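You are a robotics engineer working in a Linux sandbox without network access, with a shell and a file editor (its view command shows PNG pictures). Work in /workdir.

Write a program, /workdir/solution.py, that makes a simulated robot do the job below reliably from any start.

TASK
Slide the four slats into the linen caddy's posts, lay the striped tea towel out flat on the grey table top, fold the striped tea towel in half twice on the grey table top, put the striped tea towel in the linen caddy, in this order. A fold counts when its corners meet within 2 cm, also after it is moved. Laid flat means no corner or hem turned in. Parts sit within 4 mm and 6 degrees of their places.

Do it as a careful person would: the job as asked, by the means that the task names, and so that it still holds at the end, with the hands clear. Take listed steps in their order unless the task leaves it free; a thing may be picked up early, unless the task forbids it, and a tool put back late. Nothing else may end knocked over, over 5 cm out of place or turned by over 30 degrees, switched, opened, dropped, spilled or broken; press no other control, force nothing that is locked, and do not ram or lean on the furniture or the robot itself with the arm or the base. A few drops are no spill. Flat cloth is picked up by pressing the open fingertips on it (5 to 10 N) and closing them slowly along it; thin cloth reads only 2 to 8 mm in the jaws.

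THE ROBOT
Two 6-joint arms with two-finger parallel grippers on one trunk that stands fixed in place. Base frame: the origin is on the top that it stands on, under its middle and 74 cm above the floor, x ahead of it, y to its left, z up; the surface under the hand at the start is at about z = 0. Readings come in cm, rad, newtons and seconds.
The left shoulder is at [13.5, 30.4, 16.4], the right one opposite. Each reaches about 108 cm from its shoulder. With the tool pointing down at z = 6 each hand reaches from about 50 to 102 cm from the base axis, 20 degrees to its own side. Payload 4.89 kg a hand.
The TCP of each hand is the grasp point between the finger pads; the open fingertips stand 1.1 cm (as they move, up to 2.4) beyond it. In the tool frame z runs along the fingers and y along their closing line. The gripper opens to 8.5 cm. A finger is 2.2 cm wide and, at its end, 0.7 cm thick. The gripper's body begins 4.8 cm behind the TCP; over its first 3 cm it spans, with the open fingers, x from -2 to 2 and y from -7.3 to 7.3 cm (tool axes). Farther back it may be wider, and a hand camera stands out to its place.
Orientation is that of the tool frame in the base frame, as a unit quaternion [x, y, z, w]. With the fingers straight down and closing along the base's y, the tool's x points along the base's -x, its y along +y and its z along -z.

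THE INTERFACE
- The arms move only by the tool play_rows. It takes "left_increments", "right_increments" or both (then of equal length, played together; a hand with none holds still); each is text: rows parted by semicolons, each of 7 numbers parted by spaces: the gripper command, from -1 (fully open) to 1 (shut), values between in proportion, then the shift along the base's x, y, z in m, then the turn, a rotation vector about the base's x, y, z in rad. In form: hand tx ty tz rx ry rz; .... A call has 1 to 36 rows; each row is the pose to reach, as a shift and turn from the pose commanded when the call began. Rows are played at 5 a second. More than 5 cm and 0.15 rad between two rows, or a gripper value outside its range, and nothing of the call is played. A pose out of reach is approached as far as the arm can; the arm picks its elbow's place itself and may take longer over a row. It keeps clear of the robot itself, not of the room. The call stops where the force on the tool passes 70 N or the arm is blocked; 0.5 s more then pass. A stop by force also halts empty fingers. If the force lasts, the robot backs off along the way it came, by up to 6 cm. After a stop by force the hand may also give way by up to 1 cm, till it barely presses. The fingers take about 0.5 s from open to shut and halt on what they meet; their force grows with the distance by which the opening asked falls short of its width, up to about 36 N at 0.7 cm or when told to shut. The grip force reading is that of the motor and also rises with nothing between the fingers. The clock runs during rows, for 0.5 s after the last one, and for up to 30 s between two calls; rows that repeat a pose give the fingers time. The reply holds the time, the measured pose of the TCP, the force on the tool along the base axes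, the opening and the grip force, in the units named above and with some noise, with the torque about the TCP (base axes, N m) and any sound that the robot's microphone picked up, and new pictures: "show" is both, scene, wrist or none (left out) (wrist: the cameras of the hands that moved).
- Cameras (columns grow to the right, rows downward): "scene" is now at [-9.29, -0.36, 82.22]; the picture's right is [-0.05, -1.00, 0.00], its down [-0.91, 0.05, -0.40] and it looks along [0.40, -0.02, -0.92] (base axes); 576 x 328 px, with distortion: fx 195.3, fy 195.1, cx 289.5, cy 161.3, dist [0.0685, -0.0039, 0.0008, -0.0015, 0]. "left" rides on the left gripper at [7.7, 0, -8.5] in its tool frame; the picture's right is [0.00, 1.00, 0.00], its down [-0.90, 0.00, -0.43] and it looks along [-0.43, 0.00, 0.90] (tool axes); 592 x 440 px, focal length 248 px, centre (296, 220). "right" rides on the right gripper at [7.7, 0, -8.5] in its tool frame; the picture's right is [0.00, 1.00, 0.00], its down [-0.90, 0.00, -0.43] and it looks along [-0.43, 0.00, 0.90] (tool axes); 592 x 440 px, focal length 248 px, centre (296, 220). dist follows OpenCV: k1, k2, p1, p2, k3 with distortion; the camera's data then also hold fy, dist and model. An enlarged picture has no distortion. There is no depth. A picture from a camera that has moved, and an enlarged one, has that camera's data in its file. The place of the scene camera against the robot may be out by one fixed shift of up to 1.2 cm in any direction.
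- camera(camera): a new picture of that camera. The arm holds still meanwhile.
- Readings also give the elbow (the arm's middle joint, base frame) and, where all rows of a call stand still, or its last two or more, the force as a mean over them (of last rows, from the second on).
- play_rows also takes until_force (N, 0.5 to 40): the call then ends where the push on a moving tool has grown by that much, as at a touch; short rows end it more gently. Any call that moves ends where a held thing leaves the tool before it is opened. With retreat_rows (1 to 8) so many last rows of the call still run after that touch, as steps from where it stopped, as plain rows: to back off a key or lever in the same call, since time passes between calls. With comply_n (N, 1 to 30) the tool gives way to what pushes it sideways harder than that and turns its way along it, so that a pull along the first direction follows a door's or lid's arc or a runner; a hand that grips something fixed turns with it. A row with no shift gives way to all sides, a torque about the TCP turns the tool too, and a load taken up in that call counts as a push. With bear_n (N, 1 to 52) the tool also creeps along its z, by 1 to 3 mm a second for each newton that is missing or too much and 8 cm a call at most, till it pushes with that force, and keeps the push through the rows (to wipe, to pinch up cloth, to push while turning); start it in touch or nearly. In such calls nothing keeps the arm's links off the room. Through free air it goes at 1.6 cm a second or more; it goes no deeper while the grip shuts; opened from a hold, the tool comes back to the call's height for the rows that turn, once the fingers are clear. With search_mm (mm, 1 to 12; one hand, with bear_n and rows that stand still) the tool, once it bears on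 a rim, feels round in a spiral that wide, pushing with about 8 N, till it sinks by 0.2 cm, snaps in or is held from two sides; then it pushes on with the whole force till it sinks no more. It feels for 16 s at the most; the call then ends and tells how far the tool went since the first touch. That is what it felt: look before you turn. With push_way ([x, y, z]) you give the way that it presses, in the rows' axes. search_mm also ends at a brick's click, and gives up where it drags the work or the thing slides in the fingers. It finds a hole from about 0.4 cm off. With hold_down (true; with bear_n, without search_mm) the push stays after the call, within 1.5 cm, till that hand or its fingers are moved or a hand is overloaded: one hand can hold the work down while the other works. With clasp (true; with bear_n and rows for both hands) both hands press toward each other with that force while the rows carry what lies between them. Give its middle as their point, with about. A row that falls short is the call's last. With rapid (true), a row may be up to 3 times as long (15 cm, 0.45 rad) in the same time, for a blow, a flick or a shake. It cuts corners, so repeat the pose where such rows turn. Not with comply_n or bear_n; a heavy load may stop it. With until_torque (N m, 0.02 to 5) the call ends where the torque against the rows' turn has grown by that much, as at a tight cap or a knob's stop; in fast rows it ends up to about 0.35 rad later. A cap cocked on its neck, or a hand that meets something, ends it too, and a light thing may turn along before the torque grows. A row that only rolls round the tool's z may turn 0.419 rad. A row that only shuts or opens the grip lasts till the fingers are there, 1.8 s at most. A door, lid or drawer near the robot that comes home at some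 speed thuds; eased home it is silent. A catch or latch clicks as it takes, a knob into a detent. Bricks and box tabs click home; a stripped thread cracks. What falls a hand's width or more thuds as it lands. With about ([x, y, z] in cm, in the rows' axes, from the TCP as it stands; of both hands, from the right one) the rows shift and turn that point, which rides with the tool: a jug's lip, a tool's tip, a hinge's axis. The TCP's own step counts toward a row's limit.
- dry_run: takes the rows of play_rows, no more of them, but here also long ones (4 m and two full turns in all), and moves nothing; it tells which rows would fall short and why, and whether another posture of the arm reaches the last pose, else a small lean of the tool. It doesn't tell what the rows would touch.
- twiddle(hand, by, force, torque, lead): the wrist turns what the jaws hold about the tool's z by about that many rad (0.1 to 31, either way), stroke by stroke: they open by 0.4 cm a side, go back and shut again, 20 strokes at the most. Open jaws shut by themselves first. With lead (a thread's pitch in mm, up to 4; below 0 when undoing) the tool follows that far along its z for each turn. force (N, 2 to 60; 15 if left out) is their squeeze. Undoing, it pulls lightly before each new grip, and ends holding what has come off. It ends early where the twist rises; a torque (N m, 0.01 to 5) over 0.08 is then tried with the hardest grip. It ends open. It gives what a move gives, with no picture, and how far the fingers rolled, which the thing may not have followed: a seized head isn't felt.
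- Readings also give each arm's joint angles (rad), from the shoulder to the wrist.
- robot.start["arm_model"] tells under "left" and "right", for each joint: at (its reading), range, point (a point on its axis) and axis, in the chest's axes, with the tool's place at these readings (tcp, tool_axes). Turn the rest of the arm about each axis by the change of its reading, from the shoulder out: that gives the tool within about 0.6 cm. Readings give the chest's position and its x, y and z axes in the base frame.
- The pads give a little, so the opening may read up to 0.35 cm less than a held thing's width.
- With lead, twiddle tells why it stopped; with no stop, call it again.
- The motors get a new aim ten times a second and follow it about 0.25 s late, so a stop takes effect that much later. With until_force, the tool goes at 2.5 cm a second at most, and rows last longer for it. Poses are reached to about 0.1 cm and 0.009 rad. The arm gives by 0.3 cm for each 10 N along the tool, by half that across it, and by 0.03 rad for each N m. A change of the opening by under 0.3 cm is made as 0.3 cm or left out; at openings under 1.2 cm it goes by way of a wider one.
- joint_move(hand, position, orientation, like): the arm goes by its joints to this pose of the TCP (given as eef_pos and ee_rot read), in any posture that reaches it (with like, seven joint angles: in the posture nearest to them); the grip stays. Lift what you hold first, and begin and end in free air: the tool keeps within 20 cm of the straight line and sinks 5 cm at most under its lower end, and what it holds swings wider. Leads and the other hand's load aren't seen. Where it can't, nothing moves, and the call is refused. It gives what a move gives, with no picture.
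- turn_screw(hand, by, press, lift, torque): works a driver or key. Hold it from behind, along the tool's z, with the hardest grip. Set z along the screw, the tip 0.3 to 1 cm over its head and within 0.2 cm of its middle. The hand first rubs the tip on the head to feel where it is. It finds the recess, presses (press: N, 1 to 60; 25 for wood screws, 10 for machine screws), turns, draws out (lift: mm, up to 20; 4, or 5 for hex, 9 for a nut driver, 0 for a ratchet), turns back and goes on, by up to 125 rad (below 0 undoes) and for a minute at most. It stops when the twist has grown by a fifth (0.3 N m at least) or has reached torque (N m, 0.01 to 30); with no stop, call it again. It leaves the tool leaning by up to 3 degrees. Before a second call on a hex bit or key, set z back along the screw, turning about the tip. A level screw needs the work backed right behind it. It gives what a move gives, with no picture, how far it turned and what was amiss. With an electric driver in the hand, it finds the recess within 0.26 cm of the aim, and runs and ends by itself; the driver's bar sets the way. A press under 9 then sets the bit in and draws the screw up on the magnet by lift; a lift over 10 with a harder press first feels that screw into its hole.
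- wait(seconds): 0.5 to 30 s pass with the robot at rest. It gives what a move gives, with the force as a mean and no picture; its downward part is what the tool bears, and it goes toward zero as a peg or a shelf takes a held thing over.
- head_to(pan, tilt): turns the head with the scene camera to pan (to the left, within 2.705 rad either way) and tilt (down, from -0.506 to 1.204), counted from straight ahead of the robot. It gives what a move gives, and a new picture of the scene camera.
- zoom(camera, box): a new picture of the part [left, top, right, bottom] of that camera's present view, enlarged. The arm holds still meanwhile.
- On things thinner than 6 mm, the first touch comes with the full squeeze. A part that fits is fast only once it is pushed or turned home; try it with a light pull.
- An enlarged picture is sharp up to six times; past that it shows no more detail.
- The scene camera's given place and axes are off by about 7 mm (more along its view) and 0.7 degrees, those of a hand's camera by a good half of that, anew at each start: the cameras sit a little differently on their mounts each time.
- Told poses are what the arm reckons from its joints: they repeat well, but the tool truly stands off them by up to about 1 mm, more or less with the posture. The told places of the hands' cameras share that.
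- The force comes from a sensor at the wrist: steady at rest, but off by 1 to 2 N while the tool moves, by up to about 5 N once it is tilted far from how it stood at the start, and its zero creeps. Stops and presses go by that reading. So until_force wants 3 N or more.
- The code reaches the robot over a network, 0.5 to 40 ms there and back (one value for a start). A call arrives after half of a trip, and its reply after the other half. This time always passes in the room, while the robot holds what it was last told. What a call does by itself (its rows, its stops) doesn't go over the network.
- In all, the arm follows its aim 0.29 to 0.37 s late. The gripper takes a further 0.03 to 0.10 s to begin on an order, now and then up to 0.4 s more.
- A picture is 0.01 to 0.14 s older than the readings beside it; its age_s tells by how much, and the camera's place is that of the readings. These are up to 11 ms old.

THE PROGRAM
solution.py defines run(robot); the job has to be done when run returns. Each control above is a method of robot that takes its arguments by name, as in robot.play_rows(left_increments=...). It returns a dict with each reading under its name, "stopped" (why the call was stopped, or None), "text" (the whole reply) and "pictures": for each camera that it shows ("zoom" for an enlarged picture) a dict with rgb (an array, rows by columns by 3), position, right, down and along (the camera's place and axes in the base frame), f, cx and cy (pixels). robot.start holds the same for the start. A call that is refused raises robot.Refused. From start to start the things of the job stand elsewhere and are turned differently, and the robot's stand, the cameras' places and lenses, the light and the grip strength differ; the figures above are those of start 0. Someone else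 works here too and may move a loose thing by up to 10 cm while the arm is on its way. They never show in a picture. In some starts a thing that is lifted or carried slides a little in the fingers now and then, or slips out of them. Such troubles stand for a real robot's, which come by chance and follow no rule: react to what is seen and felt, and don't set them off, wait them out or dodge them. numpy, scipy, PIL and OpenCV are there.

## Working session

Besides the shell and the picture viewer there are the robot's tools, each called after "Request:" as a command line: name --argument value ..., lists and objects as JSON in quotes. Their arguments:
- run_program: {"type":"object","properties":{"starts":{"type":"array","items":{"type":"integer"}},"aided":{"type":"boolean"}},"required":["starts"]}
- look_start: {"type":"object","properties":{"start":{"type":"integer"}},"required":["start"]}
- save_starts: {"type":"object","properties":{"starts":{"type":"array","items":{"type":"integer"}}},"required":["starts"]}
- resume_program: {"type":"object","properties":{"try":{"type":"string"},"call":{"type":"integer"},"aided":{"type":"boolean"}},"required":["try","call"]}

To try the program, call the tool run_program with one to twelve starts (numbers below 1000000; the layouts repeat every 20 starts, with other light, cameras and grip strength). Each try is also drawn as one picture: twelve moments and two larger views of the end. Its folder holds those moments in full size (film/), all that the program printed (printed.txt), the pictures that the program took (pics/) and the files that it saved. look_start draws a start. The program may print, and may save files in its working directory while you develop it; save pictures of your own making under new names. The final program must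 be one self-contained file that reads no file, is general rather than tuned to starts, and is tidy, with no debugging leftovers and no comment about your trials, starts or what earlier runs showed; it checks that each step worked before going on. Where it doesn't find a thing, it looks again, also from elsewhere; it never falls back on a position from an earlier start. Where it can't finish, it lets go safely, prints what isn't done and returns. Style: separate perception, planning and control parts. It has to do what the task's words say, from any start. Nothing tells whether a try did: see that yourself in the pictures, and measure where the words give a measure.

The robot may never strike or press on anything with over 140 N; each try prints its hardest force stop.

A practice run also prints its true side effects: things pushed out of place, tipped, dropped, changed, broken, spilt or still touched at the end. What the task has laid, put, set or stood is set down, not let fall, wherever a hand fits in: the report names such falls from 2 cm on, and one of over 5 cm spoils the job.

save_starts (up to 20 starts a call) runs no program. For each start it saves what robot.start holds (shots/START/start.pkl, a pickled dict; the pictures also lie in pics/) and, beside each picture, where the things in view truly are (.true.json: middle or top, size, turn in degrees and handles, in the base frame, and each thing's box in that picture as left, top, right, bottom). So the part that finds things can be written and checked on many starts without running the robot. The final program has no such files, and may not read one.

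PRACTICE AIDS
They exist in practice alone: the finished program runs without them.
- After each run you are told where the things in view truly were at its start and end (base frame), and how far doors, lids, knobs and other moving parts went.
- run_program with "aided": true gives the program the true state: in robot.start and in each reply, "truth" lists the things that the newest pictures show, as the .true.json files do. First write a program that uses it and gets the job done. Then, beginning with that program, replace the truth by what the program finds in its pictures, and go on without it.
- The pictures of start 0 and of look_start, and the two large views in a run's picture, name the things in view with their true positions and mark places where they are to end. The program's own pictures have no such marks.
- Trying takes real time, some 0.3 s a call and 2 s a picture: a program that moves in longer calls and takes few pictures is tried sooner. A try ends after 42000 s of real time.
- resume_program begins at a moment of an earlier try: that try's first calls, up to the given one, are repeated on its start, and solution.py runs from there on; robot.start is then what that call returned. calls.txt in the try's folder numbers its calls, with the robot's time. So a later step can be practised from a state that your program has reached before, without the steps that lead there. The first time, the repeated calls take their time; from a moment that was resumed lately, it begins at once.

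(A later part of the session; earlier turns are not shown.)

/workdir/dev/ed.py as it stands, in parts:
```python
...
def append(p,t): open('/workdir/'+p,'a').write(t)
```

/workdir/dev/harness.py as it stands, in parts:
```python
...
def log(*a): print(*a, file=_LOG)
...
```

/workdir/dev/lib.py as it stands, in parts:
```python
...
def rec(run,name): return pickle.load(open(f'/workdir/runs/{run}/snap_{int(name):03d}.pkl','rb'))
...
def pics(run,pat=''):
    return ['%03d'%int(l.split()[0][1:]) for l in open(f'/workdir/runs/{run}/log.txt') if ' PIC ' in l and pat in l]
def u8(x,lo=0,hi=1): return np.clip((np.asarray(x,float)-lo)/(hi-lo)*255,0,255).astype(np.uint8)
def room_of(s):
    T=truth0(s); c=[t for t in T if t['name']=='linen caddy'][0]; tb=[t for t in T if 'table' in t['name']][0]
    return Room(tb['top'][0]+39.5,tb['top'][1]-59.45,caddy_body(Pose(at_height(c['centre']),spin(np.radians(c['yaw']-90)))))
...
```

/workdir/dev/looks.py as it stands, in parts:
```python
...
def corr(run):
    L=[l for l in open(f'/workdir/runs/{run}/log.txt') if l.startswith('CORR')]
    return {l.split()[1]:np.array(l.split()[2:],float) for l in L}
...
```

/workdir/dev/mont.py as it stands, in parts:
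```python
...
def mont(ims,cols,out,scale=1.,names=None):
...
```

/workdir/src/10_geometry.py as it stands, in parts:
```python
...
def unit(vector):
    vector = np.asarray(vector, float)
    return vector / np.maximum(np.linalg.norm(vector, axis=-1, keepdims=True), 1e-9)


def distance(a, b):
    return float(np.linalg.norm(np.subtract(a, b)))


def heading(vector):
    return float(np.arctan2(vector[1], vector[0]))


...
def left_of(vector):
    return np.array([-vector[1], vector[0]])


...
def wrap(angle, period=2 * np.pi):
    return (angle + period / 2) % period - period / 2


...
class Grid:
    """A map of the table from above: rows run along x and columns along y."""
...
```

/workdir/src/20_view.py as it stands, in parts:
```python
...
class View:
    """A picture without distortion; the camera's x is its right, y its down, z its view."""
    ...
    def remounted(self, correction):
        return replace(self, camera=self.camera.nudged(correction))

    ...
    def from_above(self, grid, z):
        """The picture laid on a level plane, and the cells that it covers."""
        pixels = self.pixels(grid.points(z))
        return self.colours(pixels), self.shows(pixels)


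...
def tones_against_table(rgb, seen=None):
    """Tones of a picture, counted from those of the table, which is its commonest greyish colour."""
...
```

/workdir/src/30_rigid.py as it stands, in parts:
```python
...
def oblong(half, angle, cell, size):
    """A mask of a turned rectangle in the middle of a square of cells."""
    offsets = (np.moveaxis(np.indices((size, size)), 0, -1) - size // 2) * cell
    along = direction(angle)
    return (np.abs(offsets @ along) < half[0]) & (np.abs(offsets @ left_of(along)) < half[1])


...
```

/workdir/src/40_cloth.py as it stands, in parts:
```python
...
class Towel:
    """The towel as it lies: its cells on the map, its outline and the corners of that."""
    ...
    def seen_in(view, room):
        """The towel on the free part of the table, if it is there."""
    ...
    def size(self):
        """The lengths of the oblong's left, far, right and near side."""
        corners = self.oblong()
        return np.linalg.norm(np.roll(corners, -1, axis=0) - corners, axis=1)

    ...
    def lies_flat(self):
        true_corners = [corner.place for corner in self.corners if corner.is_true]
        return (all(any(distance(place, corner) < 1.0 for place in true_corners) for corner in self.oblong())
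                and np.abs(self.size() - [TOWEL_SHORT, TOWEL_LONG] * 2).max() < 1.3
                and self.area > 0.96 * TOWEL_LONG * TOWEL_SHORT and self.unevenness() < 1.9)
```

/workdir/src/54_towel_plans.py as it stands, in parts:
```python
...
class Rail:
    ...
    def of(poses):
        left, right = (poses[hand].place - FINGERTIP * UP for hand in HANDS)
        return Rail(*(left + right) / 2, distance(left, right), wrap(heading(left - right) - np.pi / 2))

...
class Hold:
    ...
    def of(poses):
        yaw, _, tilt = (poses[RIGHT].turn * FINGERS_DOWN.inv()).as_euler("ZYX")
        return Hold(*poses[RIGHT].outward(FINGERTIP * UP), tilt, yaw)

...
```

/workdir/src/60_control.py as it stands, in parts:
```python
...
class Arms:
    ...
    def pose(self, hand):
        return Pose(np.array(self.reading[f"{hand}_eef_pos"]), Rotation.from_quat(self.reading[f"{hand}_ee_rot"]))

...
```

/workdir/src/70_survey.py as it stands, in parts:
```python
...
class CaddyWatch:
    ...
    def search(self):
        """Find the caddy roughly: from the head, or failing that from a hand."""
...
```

```bash
cd /workdir && cat build.sh dev/harness.py dev/common.py dev/y2.py dev/ed.py dev/smoke.py dev/lp.sh dev/lg.sh dev/peeks.py dev/looks.py dev/lib.py dev/t16.py dev/t21.py dev/t20.py
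```

```text
#!/bin/bash
# usage: build.sh [experiment]   (no argument: the final program)
cd /workdir
if [ -z "$1" ]; then cat src/*.py > solution.py; else cat src/*.py dev/harness.py dev/common.py dev/$1.py > solution.py; fi
python3 -m py_compile solution.py && wc -l solution.py


# ---------------- development harness ----------------
import pickle, time, sys, traceback, os
np.set_printoptions(precision=2, suppress=True, linewidth=200)
_LOG = open('log.txt', 'w', buffering=1)
def log(*a): print(*a, file=_LOG)
class Spy:
    def __init__(s, robot):
        s._r = robot; s.start = robot.start; s.Refused = robot.Refused; s.n = 0; s.last = robot.start; s.truth = robot.start.get('truth')
    def __getattr__(s, name):
        f = getattr(s._r, name)
        def call(**kw):
            who = '/'.join(fr.name for fr in traceback.extract_stack()[:-1] if fr.filename == traceback.extract_stack()[-1].filename and fr.name not in ('run', 'follow', 'traced', '<listcomp>', '<dictcomp>', '<genexpr>', '<lambda>'))[-48:]
            try: r = f(**kw)
            except Exception as e:
                log('REFUSED', who, name, repr(e)[:300]); raise
            s.n += 1
            if 'clock' in r:
                s.last = r
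                hs = [h for h in HANDS if h + '_increments' in kw] or (HANDS if name != 'dry_run' else [])
                log('#%d t=%.1f %s' % (s.n, r['clock'], who), *['| %s %s y%.1f F%s T%s op%s' % (h[0], r[h + '_eef_pos'], np.degrees(wrap(Pose(0, Rotation.from_quat(r[h + '_ee_rot'])).yaw + np.pi)), r[h + '_wrist_force'], r[h + '_wrist_torque'], r[h + '_opening']) for h in hs], ('STOP ' + r['stopped'][:90]) if r['stopped'] else '')
                extra = [l for l in r['text'].split('\n') if not l.startswith(('clock', 'left_', 'right_', 'chest', 'head', 'stopped', 'left joints', 'right joints'))]
                if extra: log('  NOTE', *extra)
            for cam, pic in (r.get('pictures') or {}).items():
                s.truth = r.get('truth')
                pickle.dump(dict(pic=pic, cam=kw.get('camera'), who=who, truth=s.truth, last={k: v for k, v in s.last.items() if k not in ('pictures', 'text', 'truth')}), open('snap_%03d.pkl' % s.n, 'wb'))
                log('#%d PIC %s %s' % (s.n, kw.get('camera'), who), *[(t['own_corners'], t['lies_open'], t['top_z']) for t in s.truth or [] if 'own_corners' in t and SHOW_TOWEL])
            return r
        return call
SHOW_TOWEL = False
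def brief(x):
    if isinstance(x, Pose): return 'P(%s y%.2f)' % (x.place.round(2), np.degrees(x.yaw))
    if isinstance(x, Body): return 'B' + brief(x.pose) + str(np.degrees(x.pose.turn.as_euler('ZYX'))[1:].round(1))
    if isinstance(x, Fit): return 'Fit(%s a=%.2f n=%d)' % (brief(x.body), x.agreement, sum(m.expected for m in x.matches))
    if isinstance(x, dict): return '{' + ', '.join('%s: %s' % (k, brief(v)) for k, v in x.items()) + '}'
    if isinstance(x, (list, tuple)): return '[' + ', '.join(brief(v) for v in x[:8]) + ']'
    if isinstance(x, np.ndarray): return str(x.round(2).tolist()) if x.size <= 16 else 'arr%s' % (x.shape,)
    if isinstance(x, (float, np.floating)): return '%.3f' % x
    if x is None or isinstance(x, (str, int, bool, np.bool_)): return str(x)
    if hasattr(x, '__dataclass_fields__') and not isinstance(x, (View, EdgeMatches, Grid)): return type(x).__name__ + '(' + ', '.join(brief(getattr(x, k)) for k in x.__dataclass_fields__) + ')'
    return type(x).__name__
def trace(owner, *names):
    for name in names:
        f = globals().get(name) if owner is None else getattr(owner, name, None)
        if f is None: continue
        def make(f, name):
            def traced(*a, **k):
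                t = time.process_time()
                try: r = f(*a, **k)
                except Setback as e:
                    log('  !', name, 'SETBACK', e); raise
                log('  >', name, brief(r)[:600], '(%.1fs)' % (time.process_time() - t)); return r
            return traced
        if owner is None: globals()[name] = make(f, name)
        else: setattr(owner, name, make(f, name))
def prepared(robot):
    spy = Spy(robot)
    if set(spy.start.get('pictures') or {}) != {'scene', 'left', 'right'} or 'left_eef_pos' not in spy.start:
        st = dict(spy.wait(seconds=0.5)); st['pictures'] = {c: spy.camera(camera=c)['pictures'][c] for c in ('left', 'right', 'scene')}; st['truth'] = spy.truth; spy.start = st
    return spy
def seed():
    import re
    return int(re.findall(r'start(\d+)', os.getcwd())[-1])
SHOW_TOWEL = True
N = int(os.path.basename(os.getcwd())[:3])
trace(None, 'find_room', 'hem_ends', 'first_hold', 'second_hold', 'overhang_in'); trace(ClothHands, 'tighten', 'pinch')
def describe(t, tag):
    log('TOWEL', tag, 'area %.2f' % (t.area / TOWEL_LONG / TOWEL_SHORT), 'size', t.size(), 'uneven %.1f' % t.unevenness(), 'oblong', t.oblong().round(1).tolist(), [(c.place.round(1).tolist(), round(float(c.score), 2)) for c in t.corners if c.score > 0.3]); return t
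_look = TowelFolder.look
TowelFolder.look = lambda self, *a: describe(_look(self, *a), '')
def true_corners(robot):
    return np.array([t['own_corners'] for t in robot.truth if 'own_corners' in t][0])
def true_overhang(view, room, x):
    c = true_corners(SPY[0]); c = c[(c[:, 1] < room.right + 2) & (c[:, 2] < 4)]
    if not len(c): return 2.8
    o = np.sign(room.right - c[:, 1]) * np.hypot(room.right - c[:, 1], 1.1 * np.minimum(c[:, 2] - 0.1, 0))
    log('TEST overhang', o); return o.mean()
def peek(tag=''):
    s = SPY[0]; p = np.array(s.last['right_eef_pos']); log('TEST', tag, Hold.of({RIGHT: Pose(p, Rotation.from_quat(s.last['right_ee_rot']))}).poses()[RIGHT].outward(FINGERTIP * UP), s.last['right_opening'])
    SPY[1].look('scene', np.r_[block(p - [3, 0, 0], (15, 18), 0), [p + [0, 0, 5]]])
SPY = []
def run(robot):
    try: go(robot)
    except Setback as e: print('FAILED', e)
def begin(robot):
    robot = prepared(robot); SPY.append(robot); arms = Arms(robot); cams = Cameras(robot, arms); watch = CaddyWatch(arms, cams)
    SPY.append(cams)
    return arms, cams, watch, TowelFolder(arms, cams, watch)
def stage(name): log('STAGE', name, SPY[0].n)
T0 = time.time()
def closeups(f, place):
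    f.watch.view_from(RIGHT, viewpoint(at_height(place - [3, 3]), 0.0, 0.15, 28.0), block(place - [3, 3], (7, 8), 0))
def peek(tag=''):
    s = SPY[0]; p = np.array(s.last['right_eef_pos']); tip = Pose(p, Rotation.from_quat(s.last['right_ee_rot'])).outward(FINGERTIP * UP); log('TEST', tag, tip, s.last['right_opening'])
    if tag in ('hanging', 'wall', 'in'): SPY[1].look('scene', np.r_[block(p, (15, 18), 0), [p + [0, 0, 5]]])
    else: SPY[1].look(RIGHT, SPY[1].arms.pose(RIGHT).outward(block((-1, 0), (8, 7), 0.1) + [0, 0, 3]))
def go(robot):
    global PINCH_ASIDE
    arms, cams, watch, f = begin(robot)
    PINCH_ASIDE = [1.3, 2.8, 4.2][seed() % 3]; TUNE['aside'] = [5.3, 6.8][seed() // 3 % 2]; TUNE['sway'] = [0.0, -2.5][seed() // 6 % 2]; TUNE['stow_aside'] = [5.0, 6.5][seed() % 2]; log('TEST', PINCH_ASIDE, TUNE)
    arms.grip(HANDS, 2.2)
    watch.search(); watch.calibrate(LEFT); watch.calibrate(RIGHT)
    for h in HANDS: log('CORR', h, *cams.corrections[h])
    SlatFitter(arms, cams, watch).fit_all(); log('CADDY', *watch.caddy.pose.place, watch.caddy.pose.yaw); stage('slats')
    lay = f.lay_out
    def timed():
        if time.time() - T0 > 22 * 60: raise SystemError('too slow')
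        lay()
    f.lay_out = timed
    t = f.spread(); stage('flat')
    t = f.fold_lengthwise(t); stage('fold1')
    t = f.fold_across(t); stage('fold2'); closeups(f, t.oblong()[FAR_LEFT])
    f.stow(t); watch.view_from(RIGHT, viewpoint(watch.caddy.pose.place - [6, 0, 0], 0.0, 0.1, 38.0), watch.surroundings()); stage('stowed')
    watch.check_slats(); print('filled', watch.filled)
def sub(p,a,b,n=1):
    p='/workdir/'+p; s=open(p).read(); assert a in s,(p,a); open(p,'w').write(s.replace(a,b) if n==0 else s.replace(a,b,n))
def between(p,a,b,new):
    p='/workdir/'+p; s=open(p).read(); i=s.index(a); j=s.index(b,i) if b else len(s); open(p,'w').write(s[:i]+new+s[j:])
def append(p,t): open('/workdir/'+p,'a').write(t)
from looks import *
import lib
class Fake:
    class Refused(Exception): pass
    def __init__(s):
        s.start=pickle.load(open('/workdir/shots/2/start.pkl','rb')); s.r={k:v for k,v in s.start.items() if k!='pictures'}; s.r['text']=''; s.r['stopped']=None; s.t=0
    def play_rows(s,**kw):
        for h in HANDS:
            if h+'_increments' in kw:
                R=np.array([r.split() for r in kw[h+'_increments'].split(';')],float); assert len(R)<=36 and np.abs(R[:,0]).max()<=1
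                D=np.diff(np.r_[np.zeros((1,7)),R],axis=0); rot=Rotation.from_rotvec(np.r_[np.zeros((1,3)),R[:,4:]])
                assert np.linalg.norm(D[:,1:4],axis=1).max()<=.05 and (rot[1:]*rot[:-1].inv()).magnitude().max()<=.15,'step'
                s.r[h+'_eef_pos']=list(np.array(s.r[h+'_eef_pos'])+100*R[-1,1:4]); s.r[h+'_ee_rot']=list((rot[-1]*Rotation.from_quat(s.r[h+'_ee_rot'])).as_quat()); s.r[h+'_opening']=max((1-R[-1,0])*4.25,.3)
                if reach_to_spare(h,np.array(s.r[h+'_eef_pos']))<0: print('far',h,s.r[h+'_eef_pos'])
        s.t+=len(R)*.2+.7; return dict(s.r)
    def wait(s,seconds): s.t+=seconds+.5; return dict(s.r)
def towel(run,p):
    r=rec(run,p); return Towel.seen_in(View.of(r['pic']).remounted(corr(run)[r['cam']]),room_of(int(run.split('start')[1])))
if __name__=='__main__':
  for run,ps in (('057_start62',(283,302,326)),('056_start44',(235,254,273))):
    rb=Fake(); arms=Arms(rb); cams=Cameras(rb,arms); cams.look=lambda *a:None; w=CaddyWatch(arms,cams); f=TowelFolder(arms,cams,w); f.room=room_of(int(run[-2:])); w.caddy=f.room.caddy
    T=[towel(run,p) for p in ps]
    f.hands.touch=lambda h: arms.shift([h],-1.5*UP); f.hands.tighten=lambda s:42.5; f.look=lambda *a:T[1]
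    f.take_hem(hem_ends(T[0],f.room)); f.lay_out(); print(rb.t); f.fold_lengthwise(T[0]); print(rb.t); f.fold_across(T[1]); print(rb.t); f.stow(T[2]); print(rb.t, arms.aims[RIGHT].place)
    for t,c,i in ((T[1],FAR_RIGHT,5),(T[2],FAR_LEFT,7)): print(t.oblong().round(1).tolist(),[(p.place,hand_yaw(p)) for p in edge_slide(t,c,i,(50,-73))])
    print([[p.place.round() for p in w.viewpoints(h)][:4] for h in HANDS])
#!/bin/bash
# compact: truth at pictures, targets, towel
grep -h "PIC\|TARGETS\|TOWEL\|STAGE\|NOTE\|TEST\|/grip\|beak/shift\|SETBACK" /workdir/runs/$1/log.txt | grep -v "prepared\|stops so far" | sed 's/PIC [a-z]* go//; s/\/look//g; s/ T\[[^]]*\]//g; s/ F\[[^]]*\]//g; s/array//g; s/t=[0-9.]* go//' | uniq -f2 | cut -c1-${2:-170}
#!/bin/bash
# lg.sh run from to
awk -v a=$2 -v b=$3 '/^#/{n=substr($1,2)+0} n>=a&&n<=b' /workdir/runs/$1/log.txt | grep -v "peek" | sed 's/ T\[[^]]*\]//g; s/stopped in row//; s/the force on the tool changed.*//' | cut -c1-${4:-210}
import sys; sys.path.insert(0,'/workdir/dev')
from lib import *
ims=[];names=[]
for a in sys.argv[3:]:
    run,lo,hi=a.split(':')
    for p in pics(run,sys.argv[2]):
        if int(lo)<=int(p)<=int(hi):
            im=rec(run,p)['pic']['rgb'][...,::-1]; w=1560//int(sys.argv[1]); ims.append(cv2.resize(im,(w,w*im.shape[0]//im.shape[1]),interpolation=cv2.INTER_AREA)); names.append(run.split('start')[1]+':'+p)
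mont(ims,int(sys.argv[1]),'/workdir/v/a.png',1,names)
import sys; sys.path.insert(0,'/workdir/dev')
from lib import *
import re
def corr(run):
    L=[l for l in open(f'/workdir/runs/{run}/log.txt') if l.startswith('CORR')]
    return {l.split()[1]:np.array(l.split()[2:],float) for l in L}
if __name__=='__main__':
  scale=float(sys.argv[1]); rows=[]
  for run in sys.argv[2:]:
    run=os.path.basename(run); s=int(run.split('start')[1]); ims=[]
    for p in pics(run,'look/overview'):
        r=rec(run,p); t,im=draw_towel(View.of(r['pic']).remounted(corr(run).get(r['cam'],np.zeros(6))),room_of(s),r['truth'],scale=scale)
        im=np.ascontiguousarray(im); cv2.putText(im,f'{s}:{p}',(2,12),0,.4,(0,255,255)); ims.append(im)
    rows.append(ims)
  n=max(map(len,rows)); n=min(n,int(1600/rows[0][0].shape[1]))
  mont([im for r in rows for im in r+[r[0]*0]*(-len(r)%n)],n,'/workdir/v/a.png')
import glob,pickle,json,sys,time,os
for _f in sorted(glob.glob('/workdir/src/*.py')): exec(compile(open(_f).read(),_f,'exec'),globals())
from mont import mont
np.set_printoptions(precision=3,suppress=True,linewidth=170)
def snap(run,name): return View.of(pickle.load(open(f'/workdir/runs/{run}/snap_{name}.pkl','rb'))['pic'])
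def truth0(s): return json.load(open(f'/workdir/shots/{s%20}/pics/000_scene.true.json'))['things']
def drawm(m,pose,s=2):
    im=cv2.resize(m.view.rgb[...,::-1],None,fx=s,fy=s,interpolation=cv2.INTER_CUBIC); e=m.errors(pose)
    for p,q,x in zip(m.view.pixels(pose.outward(m.points)),m.pixels,e):
        cv2.circle(im,tuple(np.round((p+.5)*s-.5).astype(int).tolist()),1,(255,0,0) if abs(x)<1 else (0,0,255),-1)
    return im
def rec(run,name): return pickle.load(open(f'/workdir/runs/{run}/snap_{int(name):03d}.pkl','rb'))
def tagged(run,tag):
    L=open(f'/workdir/runs/{run}/log.txt').read().split('\n')
    return ['%03d'%int(L[i-1].split()[0][1:]) for i,l in enumerate(L) if l.startswith(tag)]
def pics(run,pat=''):
    return ['%03d'%int(l.split()[0][1:]) for l in open(f'/workdir/runs/{run}/log.txt') if ' PIC ' in l and pat in l]
def u8(x,lo=0,hi=1): return np.clip((np.asarray(x,float)-lo)/(hi-lo)*255,0,255).astype(np.uint8)
def room_of(s):
    T=truth0(s); c=[t for t in T if t['name']=='linen caddy'][0]; tb=[t for t in T if 'table' in t['name']][0]
    return Room(tb['top'][0]+39.5,tb['top'][1]-59.45,caddy_body(Pose(at_height(c['centre']),spin(np.radians(c['yaw']-90)))))
def draw_towel(v,room,truth=None,box=((-46,3),(-2,72)),scale=1.):
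    rgb,seen=v.from_above(TOWEL_MAP,CLOTH_TOP); im=rgb[...,::-1].astype(np.uint8).copy(); im[~seen]=0; t=Towel.seen_in(v,room)
    px=lambda p: tuple(int(round(x)) for x in TOWEL_MAP.cells(p)[::-1])
    if t:
        cv2.polylines(im,[np.array([px(p) for p in t.outline])],True,(0,0,255),1)
        for c in t.corners:
            cv2.circle(im,px(c.place),4,(0,255,0) if c.is_true else (255,0,255),1)
            if c.score>0: cv2.line(im,px(c.place),px(c.place+5*c.score*c.hem),(0,200,0),2)
    for th in truth or []:
        for c in th.get('own_corners',[]): cv2.circle(im,px(c),2,(255,0,0),-1)
    a=TOWEL_MAP.cells([room.far+box[0][0],room.right+box[1][0]]).astype(int).clip(0); b=TOWEL_MAP.cells([room.far+box[0][1],room.right+box[1][1]]).astype(int)
    im=im[a[0]:b[0],a[1]:b[1]][::-1,::-1]
    return t,cv2.resize(im,None,fx=scale,fy=scale,interpolation=cv2.INTER_AREA)
import glob,re,ast,numpy as np,itertools
np.set_printoptions(precision=1,suppress=True)
for run in sorted(glob.glob('/workdir/runs/0*')):
    try: L=open(run+'/log.txt').read().split('\n')
    except: continue
    out=[];last=None
    for l in L:
        m=re.search(r'^#(\d+) PIC .*?(\(\[\[.*\))$',l)
        if not m: continue
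        c,o,z=ast.literal_eval(m.group(2)); c=np.array(c)
        if last is not None and np.abs(c-last).max()<0.3: continue
        d=lambda a,b: np.linalg.norm(c[a]-c[b])
        if 0.44<o<0.6 and z<4.5:
            p=min((d(0,1),d(2,3)),(d(0,3),d(1,2)),key=max)
            if max(p)<8: out.append('%s:(%.1f %.1f)'%(m.group(1),*p)); last=c
        elif 0.2<o<0.36 and z<6:
            s=max(d(a,b) for a,b in itertools.combinations(range(4),2))
            if s<12: out.append('%s:[%.1f]'%(m.group(1),s)); last=c
    if out: print(run[14:],' '.join(out[:12]))
import glob,re,ast,numpy as np,sys
np.set_printoptions(precision=2,suppress=True,linewidth=200)
def stages(run):
    S={};c=None;ob=None
    for l in open(run+'/log.txt'):
        m=re.search(r'^#(\d+) PIC .*?(\(\[\[.*\))$',l.strip())
        if m: c=np.array(ast.literal_eval(m.group(2))[0])
        if l.startswith('TOWEL'): ob=np.array(ast.literal_eval(re.search(r'oblong (\[\[.*?\]\])',l).group(1)))
        if l.startswith('STAGE'): S[l.split()[1]]=(c,ob)
    return S
def shear(q):
    u=q[0]+q[1]-q[2]-q[3]; u=u[:2]/np.linalg.norm(u[:2]); return ((q[0]+q[3]-q[1]-q[2])[:2]@u)/2
if __name__=='__main__':
  for run in sorted(glob.glob('/workdir/runs/'+sys.argv[1]+'*')):
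    S=stages(run)
    if 'fold1' not in S: continue
    c,ob=S['flat']; i=[int(np.argmin(np.linalg.norm(c[:,:2]-o,axis=1))) for o in ob]; c=c[i]; d,ob1=S['fold1']; d=d[i]
    print(run[14:],i,'flat shear true %.2f seen %.2f'%(shear(c),shear(ob)),'z',c[:,2],'| L',(d[0]-d[1]),'R',(d[3]-d[2]),'far len %.1f'%np.linalg.norm(ob1[1]-ob1[2]))
import glob,re,ast,numpy as np,sys
for run in sorted(glob.glob('/workdir/runs/'+(sys.argv[1] if len(sys.argv)>1 else '0')+'*')):
    try: L=open(run+'/log.txt').read().split('\n')
    except: continue
    out=[];c=None;pend=None
    for l in L:
        m=re.search(r'^#(\d+) PIC .*?(\(\[\[.*\))$',l)
        if m:
            c,o,z=ast.literal_eval(m.group(2)); c=np.array(c)
            if pend and o>0.9:
                flip,i,z0=pend; rest=[k for k in range(4) if k not in i]
                out.append('%s held %s->%s rest %s->%s'%('FLIP' if flip else 'same',z0[i],c[i,2],z0[rest],c[rest,2]))
            pend=None
        if 'hem_ends {' in l and c is not None:
            C=[np.array(ast.literal_eval('['+x+']')) for x in re.findall(r'Corner\((\[[^]]*\], \[[^]]*\], \[[^]]*\])',l)]
            if len(C)<2: continue
            d=C[0][0]-C[1][0]; n=np.array([d[1],-d[0]]); flip=(C[0][2]+C[1][2])@n<0
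            pend=(flip,[int(np.argmin(np.linalg.norm(c[:,:2]-k[0],axis=1))) for k in C],c[:,2].copy())
    for o in out: print(run[14:],o)
```

```bash
cd /workdir && python3 dev/t21.py 05 | cut -c1-190
```

```text
Traceback (most recent call last):
  File "/workdir/dev/t21.py", line 17, in <module>
    c,ob=S['flat']; i=[int(np.argmin(np.linalg.norm(c[:,:2]-o,axis=1))) for o in ob]; c=c[i]; d,ob1=S['fold1']; d=d[i]
         ~^^^^^^^^
KeyError: 'flat'
```

```bash
cd /workdir && for p in 057 058; do python3 dev/t21.py $p | cut -c1-190; done
```

```text
057_start61 [3, 2, 1, 0] flat shear true -0.02 seen 0.52 z [1.2 0.3 1.3 1. ] | L [ 0.1 -0.2 -0.4] R [-0.7  0.7 -1.7] far len 42.5
057_start62 [3, 2, 1, 0] flat shear true -1.06 seen -0.50 z [1.5 0.1 2.  1.4] | L [ 0.  -0.5 -0.2] R [-0.1  0.3 -4.4] far len 42.6
057_start63 [3, 2, 1, 0] flat shear true 0.02 seen 0.02 z [0.4 0.2 1.1 1.4] | L [ 0.1 -0.4 -0.2] R [-0.8  1.1 -2.5] far len 41.9
057_start65 [3, 2, 1, 0] flat shear true -0.22 seen -0.03 z [0.1 0.1 1.2 1.2] | L [ 0.  -0.8 -0.1] R [-1.   0.2 -3.2] far len 42.6
057_start66 [3, 2, 1, 0] flat shear true -0.34 seen 0.17 z [1.7 0.2 1.3 1.2] | L [ 0.3 -0.5 -1. ] R [-1.   0.8 -3.7] far len 42.2
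057_start68 [0, 1, 2, 3] flat shear true 0.85 seen 0.15 z [0.1 0.1 0.1 2.5] | L [-0.3  0.8 -0.1] R [ 0.3  0.3 -0.1] far len 44.6
057_start69 [3, 2, 1, 0] flat shear true -0.47 seen -0.28 z [1.3 0.1 1.3 1.2] | L [ 0.3 -0.6 -0.3] R [-1.2  1.4 -3.4] far len 42.3
057_start71 [2, 3, 0, 1] flat shear true 0.41 seen 0.78 z [0.1 0.1 0.1 0.1] | L [-0.6  1.  -0.1] R [0.5 0.6 0.6] far len 42.9
058_start75 [0, 1, 2, 3] flat shear true 0.49 seen 0.27 z [1.1 1.1 0.1 0.1] | L [-0.4  1.2 -1.2] R [ 0.2  0.5 -0.1] far len 45.6
058_start76 [3, 2, 1, 0] flat shear true -0.29 seen -0.46 z [1.  0.5 0.1 1.2] | L [-1.8 -0.5 -0.2] R [-1.1 -0.4  0. ] far len 46.2
058_start77 [2, 3, 0, 1] flat shear true 0.92 seen 0.45 z [1.  0.1 0.1 1.6] | L [-0.6  0.9  0. ] R [0.4 0.8 0. ] far len 46.4
058_start78 [3, 2, 1, 0] flat shear true -0.82 seen -0.99 z [0.1 0.7 1.3 1.2] | L [ 0.5 -0.9 -0.4] R [-0.6 -1.3 -1.6] far len 46.1
058_start79 [3, 2, 1, 0] flat shear true -0.25 seen -0.48 z [0.8 0.1 0.1 1.1] | L [ 0.  -0.6 -0.3] R [-0.7 -0.9 -0.1] far len 47.0
058_start80 [2, 3, 0, 1] flat shear true 0.24 seen -0.03 z [1.2 0.4 0.1 1.1] | L [-0.4  0.8 -0.5] R [ 0.2  0.8 -0.1] far len 46.6
058_start82 [3, 2, 1, 0] flat shear true -0.34 seen -0.59 z [0.1 0.1 0.1 1.1] | L [ 0.3 -0.7  0. ] R [-0.4 -0.9 -0.1] far len 46.2
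058_start83 [2, 3, 0, 1] flat shear true -0.10 seen -0.13 z [1.4 0.2 0.1 1. ] | L [-0.6  0.4 -0.4] R [0.6 0.9 0. ] far len 45.9
```

```bash
cd /workdir/dev && cat > t22.py <<'E'
from looks import *
def skew(t):
    C=t.oblong(); ways=[]
    for a,b in zip(C,np.roll(C,-1,0)):
        u=unit(b-a); run=(t.outline-a)@u; off=(t.outline-a)@left_of(u)
        m=(np.abs(off)<2)&(run>3)&(run<distance(a,b)-3)
        ways.append(heading(u)+np.polyfit(run[m],off[m],1)[0])
    return (wrap(ways[0]-ways[1]-np.pi/2)+wrap(ways[2]-ways[3]-np.pi/2))/2*30.8
out={0:[],1:[]}
for run in sorted(glob.glob('/workdir/runs/'+sys.argv[1]+'*')):
    run=os.path.basename(run); s=int(run.split('start')[1])
    for p in pics(run,'look/overview'):
        r=rec(run,p); th=[x for x in r['truth'] or [] if 'own_corners' in x]
        if not th or th[0]['lies_open']<0.95: continue
        t=Towel.seen_in(View.of(r['pic']).remounted(corr(run).get(r['cam'],np.zeros(6))),room_of(s))
        if t is None or np.abs(t.size()-[30.8,46]*2).max()>1.6: continue
        c=np.array(th[0]['own_corners']); i=[int(np.argmin(np.linalg.norm(c[:,:2]-o,axis=1))) for o in t.oblong()]
        out[i[0]%2].append('%.2f%s'%(skew(t),'*' if t.lies_flat() else ''))
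for k in out: print(k,' '.join(sorted(out[k],key=lambda x:float(x.strip('*')))))
E
python3 t22.py 057; python3 t22.py 058
```

```text
0 -0.74 0.23 0.32*
1 -0.03* 0.08* 0.11* 0.19* 0.21* 0.51* 0.76*
0 -0.51* -0.41* -0.37* -0.17* -0.10 0.08 0.35
1 -0.67 0.31 0.47* 0.49* 0.73* 1.35* 1.56
```

```bash
cd /workdir/dev && grep -l "STAGE stowed" ../runs/*/log.txt | tr '\n' ' '; cat > t23.py <<'E'
from looks import *
ims=[];names=[]
for f in sorted(glob.glob('/workdir/runs/05[678]*/log.txt')):
    run=f.split('/')[-2]; L=open(f).read()
    if 'STAGE stowed' not in L: continue
    n=int(re.search(r'STAGE stowed (\d+)',L).group(1)); p=[q for q in pics(run) if int(q)<=n][-1]; r=rec(run,p); s=int(run.split('start')[1])
    v=View.of(r['pic']).remounted(corr(run).get(r['cam'],np.zeros(6))); c=room_of(s).caddy.pose.place
    g=Grid((c[0]-20,c[1]-17),(c[0]+20,c[1]+17),0.2); rgb,seen=v.from_above(g,1.2); T=tones_against_table(rgb,seen)
    ims+= [rgb[::-1,::-1,::-1].astype(np.uint8),cv2.applyColorMap(u8(T[::-1,::-1,1],-0.2,1.2),cv2.COLORMAP_TURBO)]; names+=[run[-2:],'']
mont(ims[:24],8,'/workdir/v/a.png',1,names[:24])
E
python3 t23.py
```

```text
../runs/056_start43/log.txt ../runs/056_start45/log.txt ../runs/056_start46/log.txt ../runs/056_start48/log.txt ../runs/056_start49/log.txt ../runs/057_start62/log.txt ../runs/057_start63/log.txt ../runs/057_start65/log.txt ../runs/057_start66/log.txt ../runs/057_start68/log.txt ../runs/057_start69/log.txt ../runs/057_start71/log.txt ../runs/058_start78/log.txt ../runs/058_start79/log.txt ../runs/058_start82/log.txt 
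```

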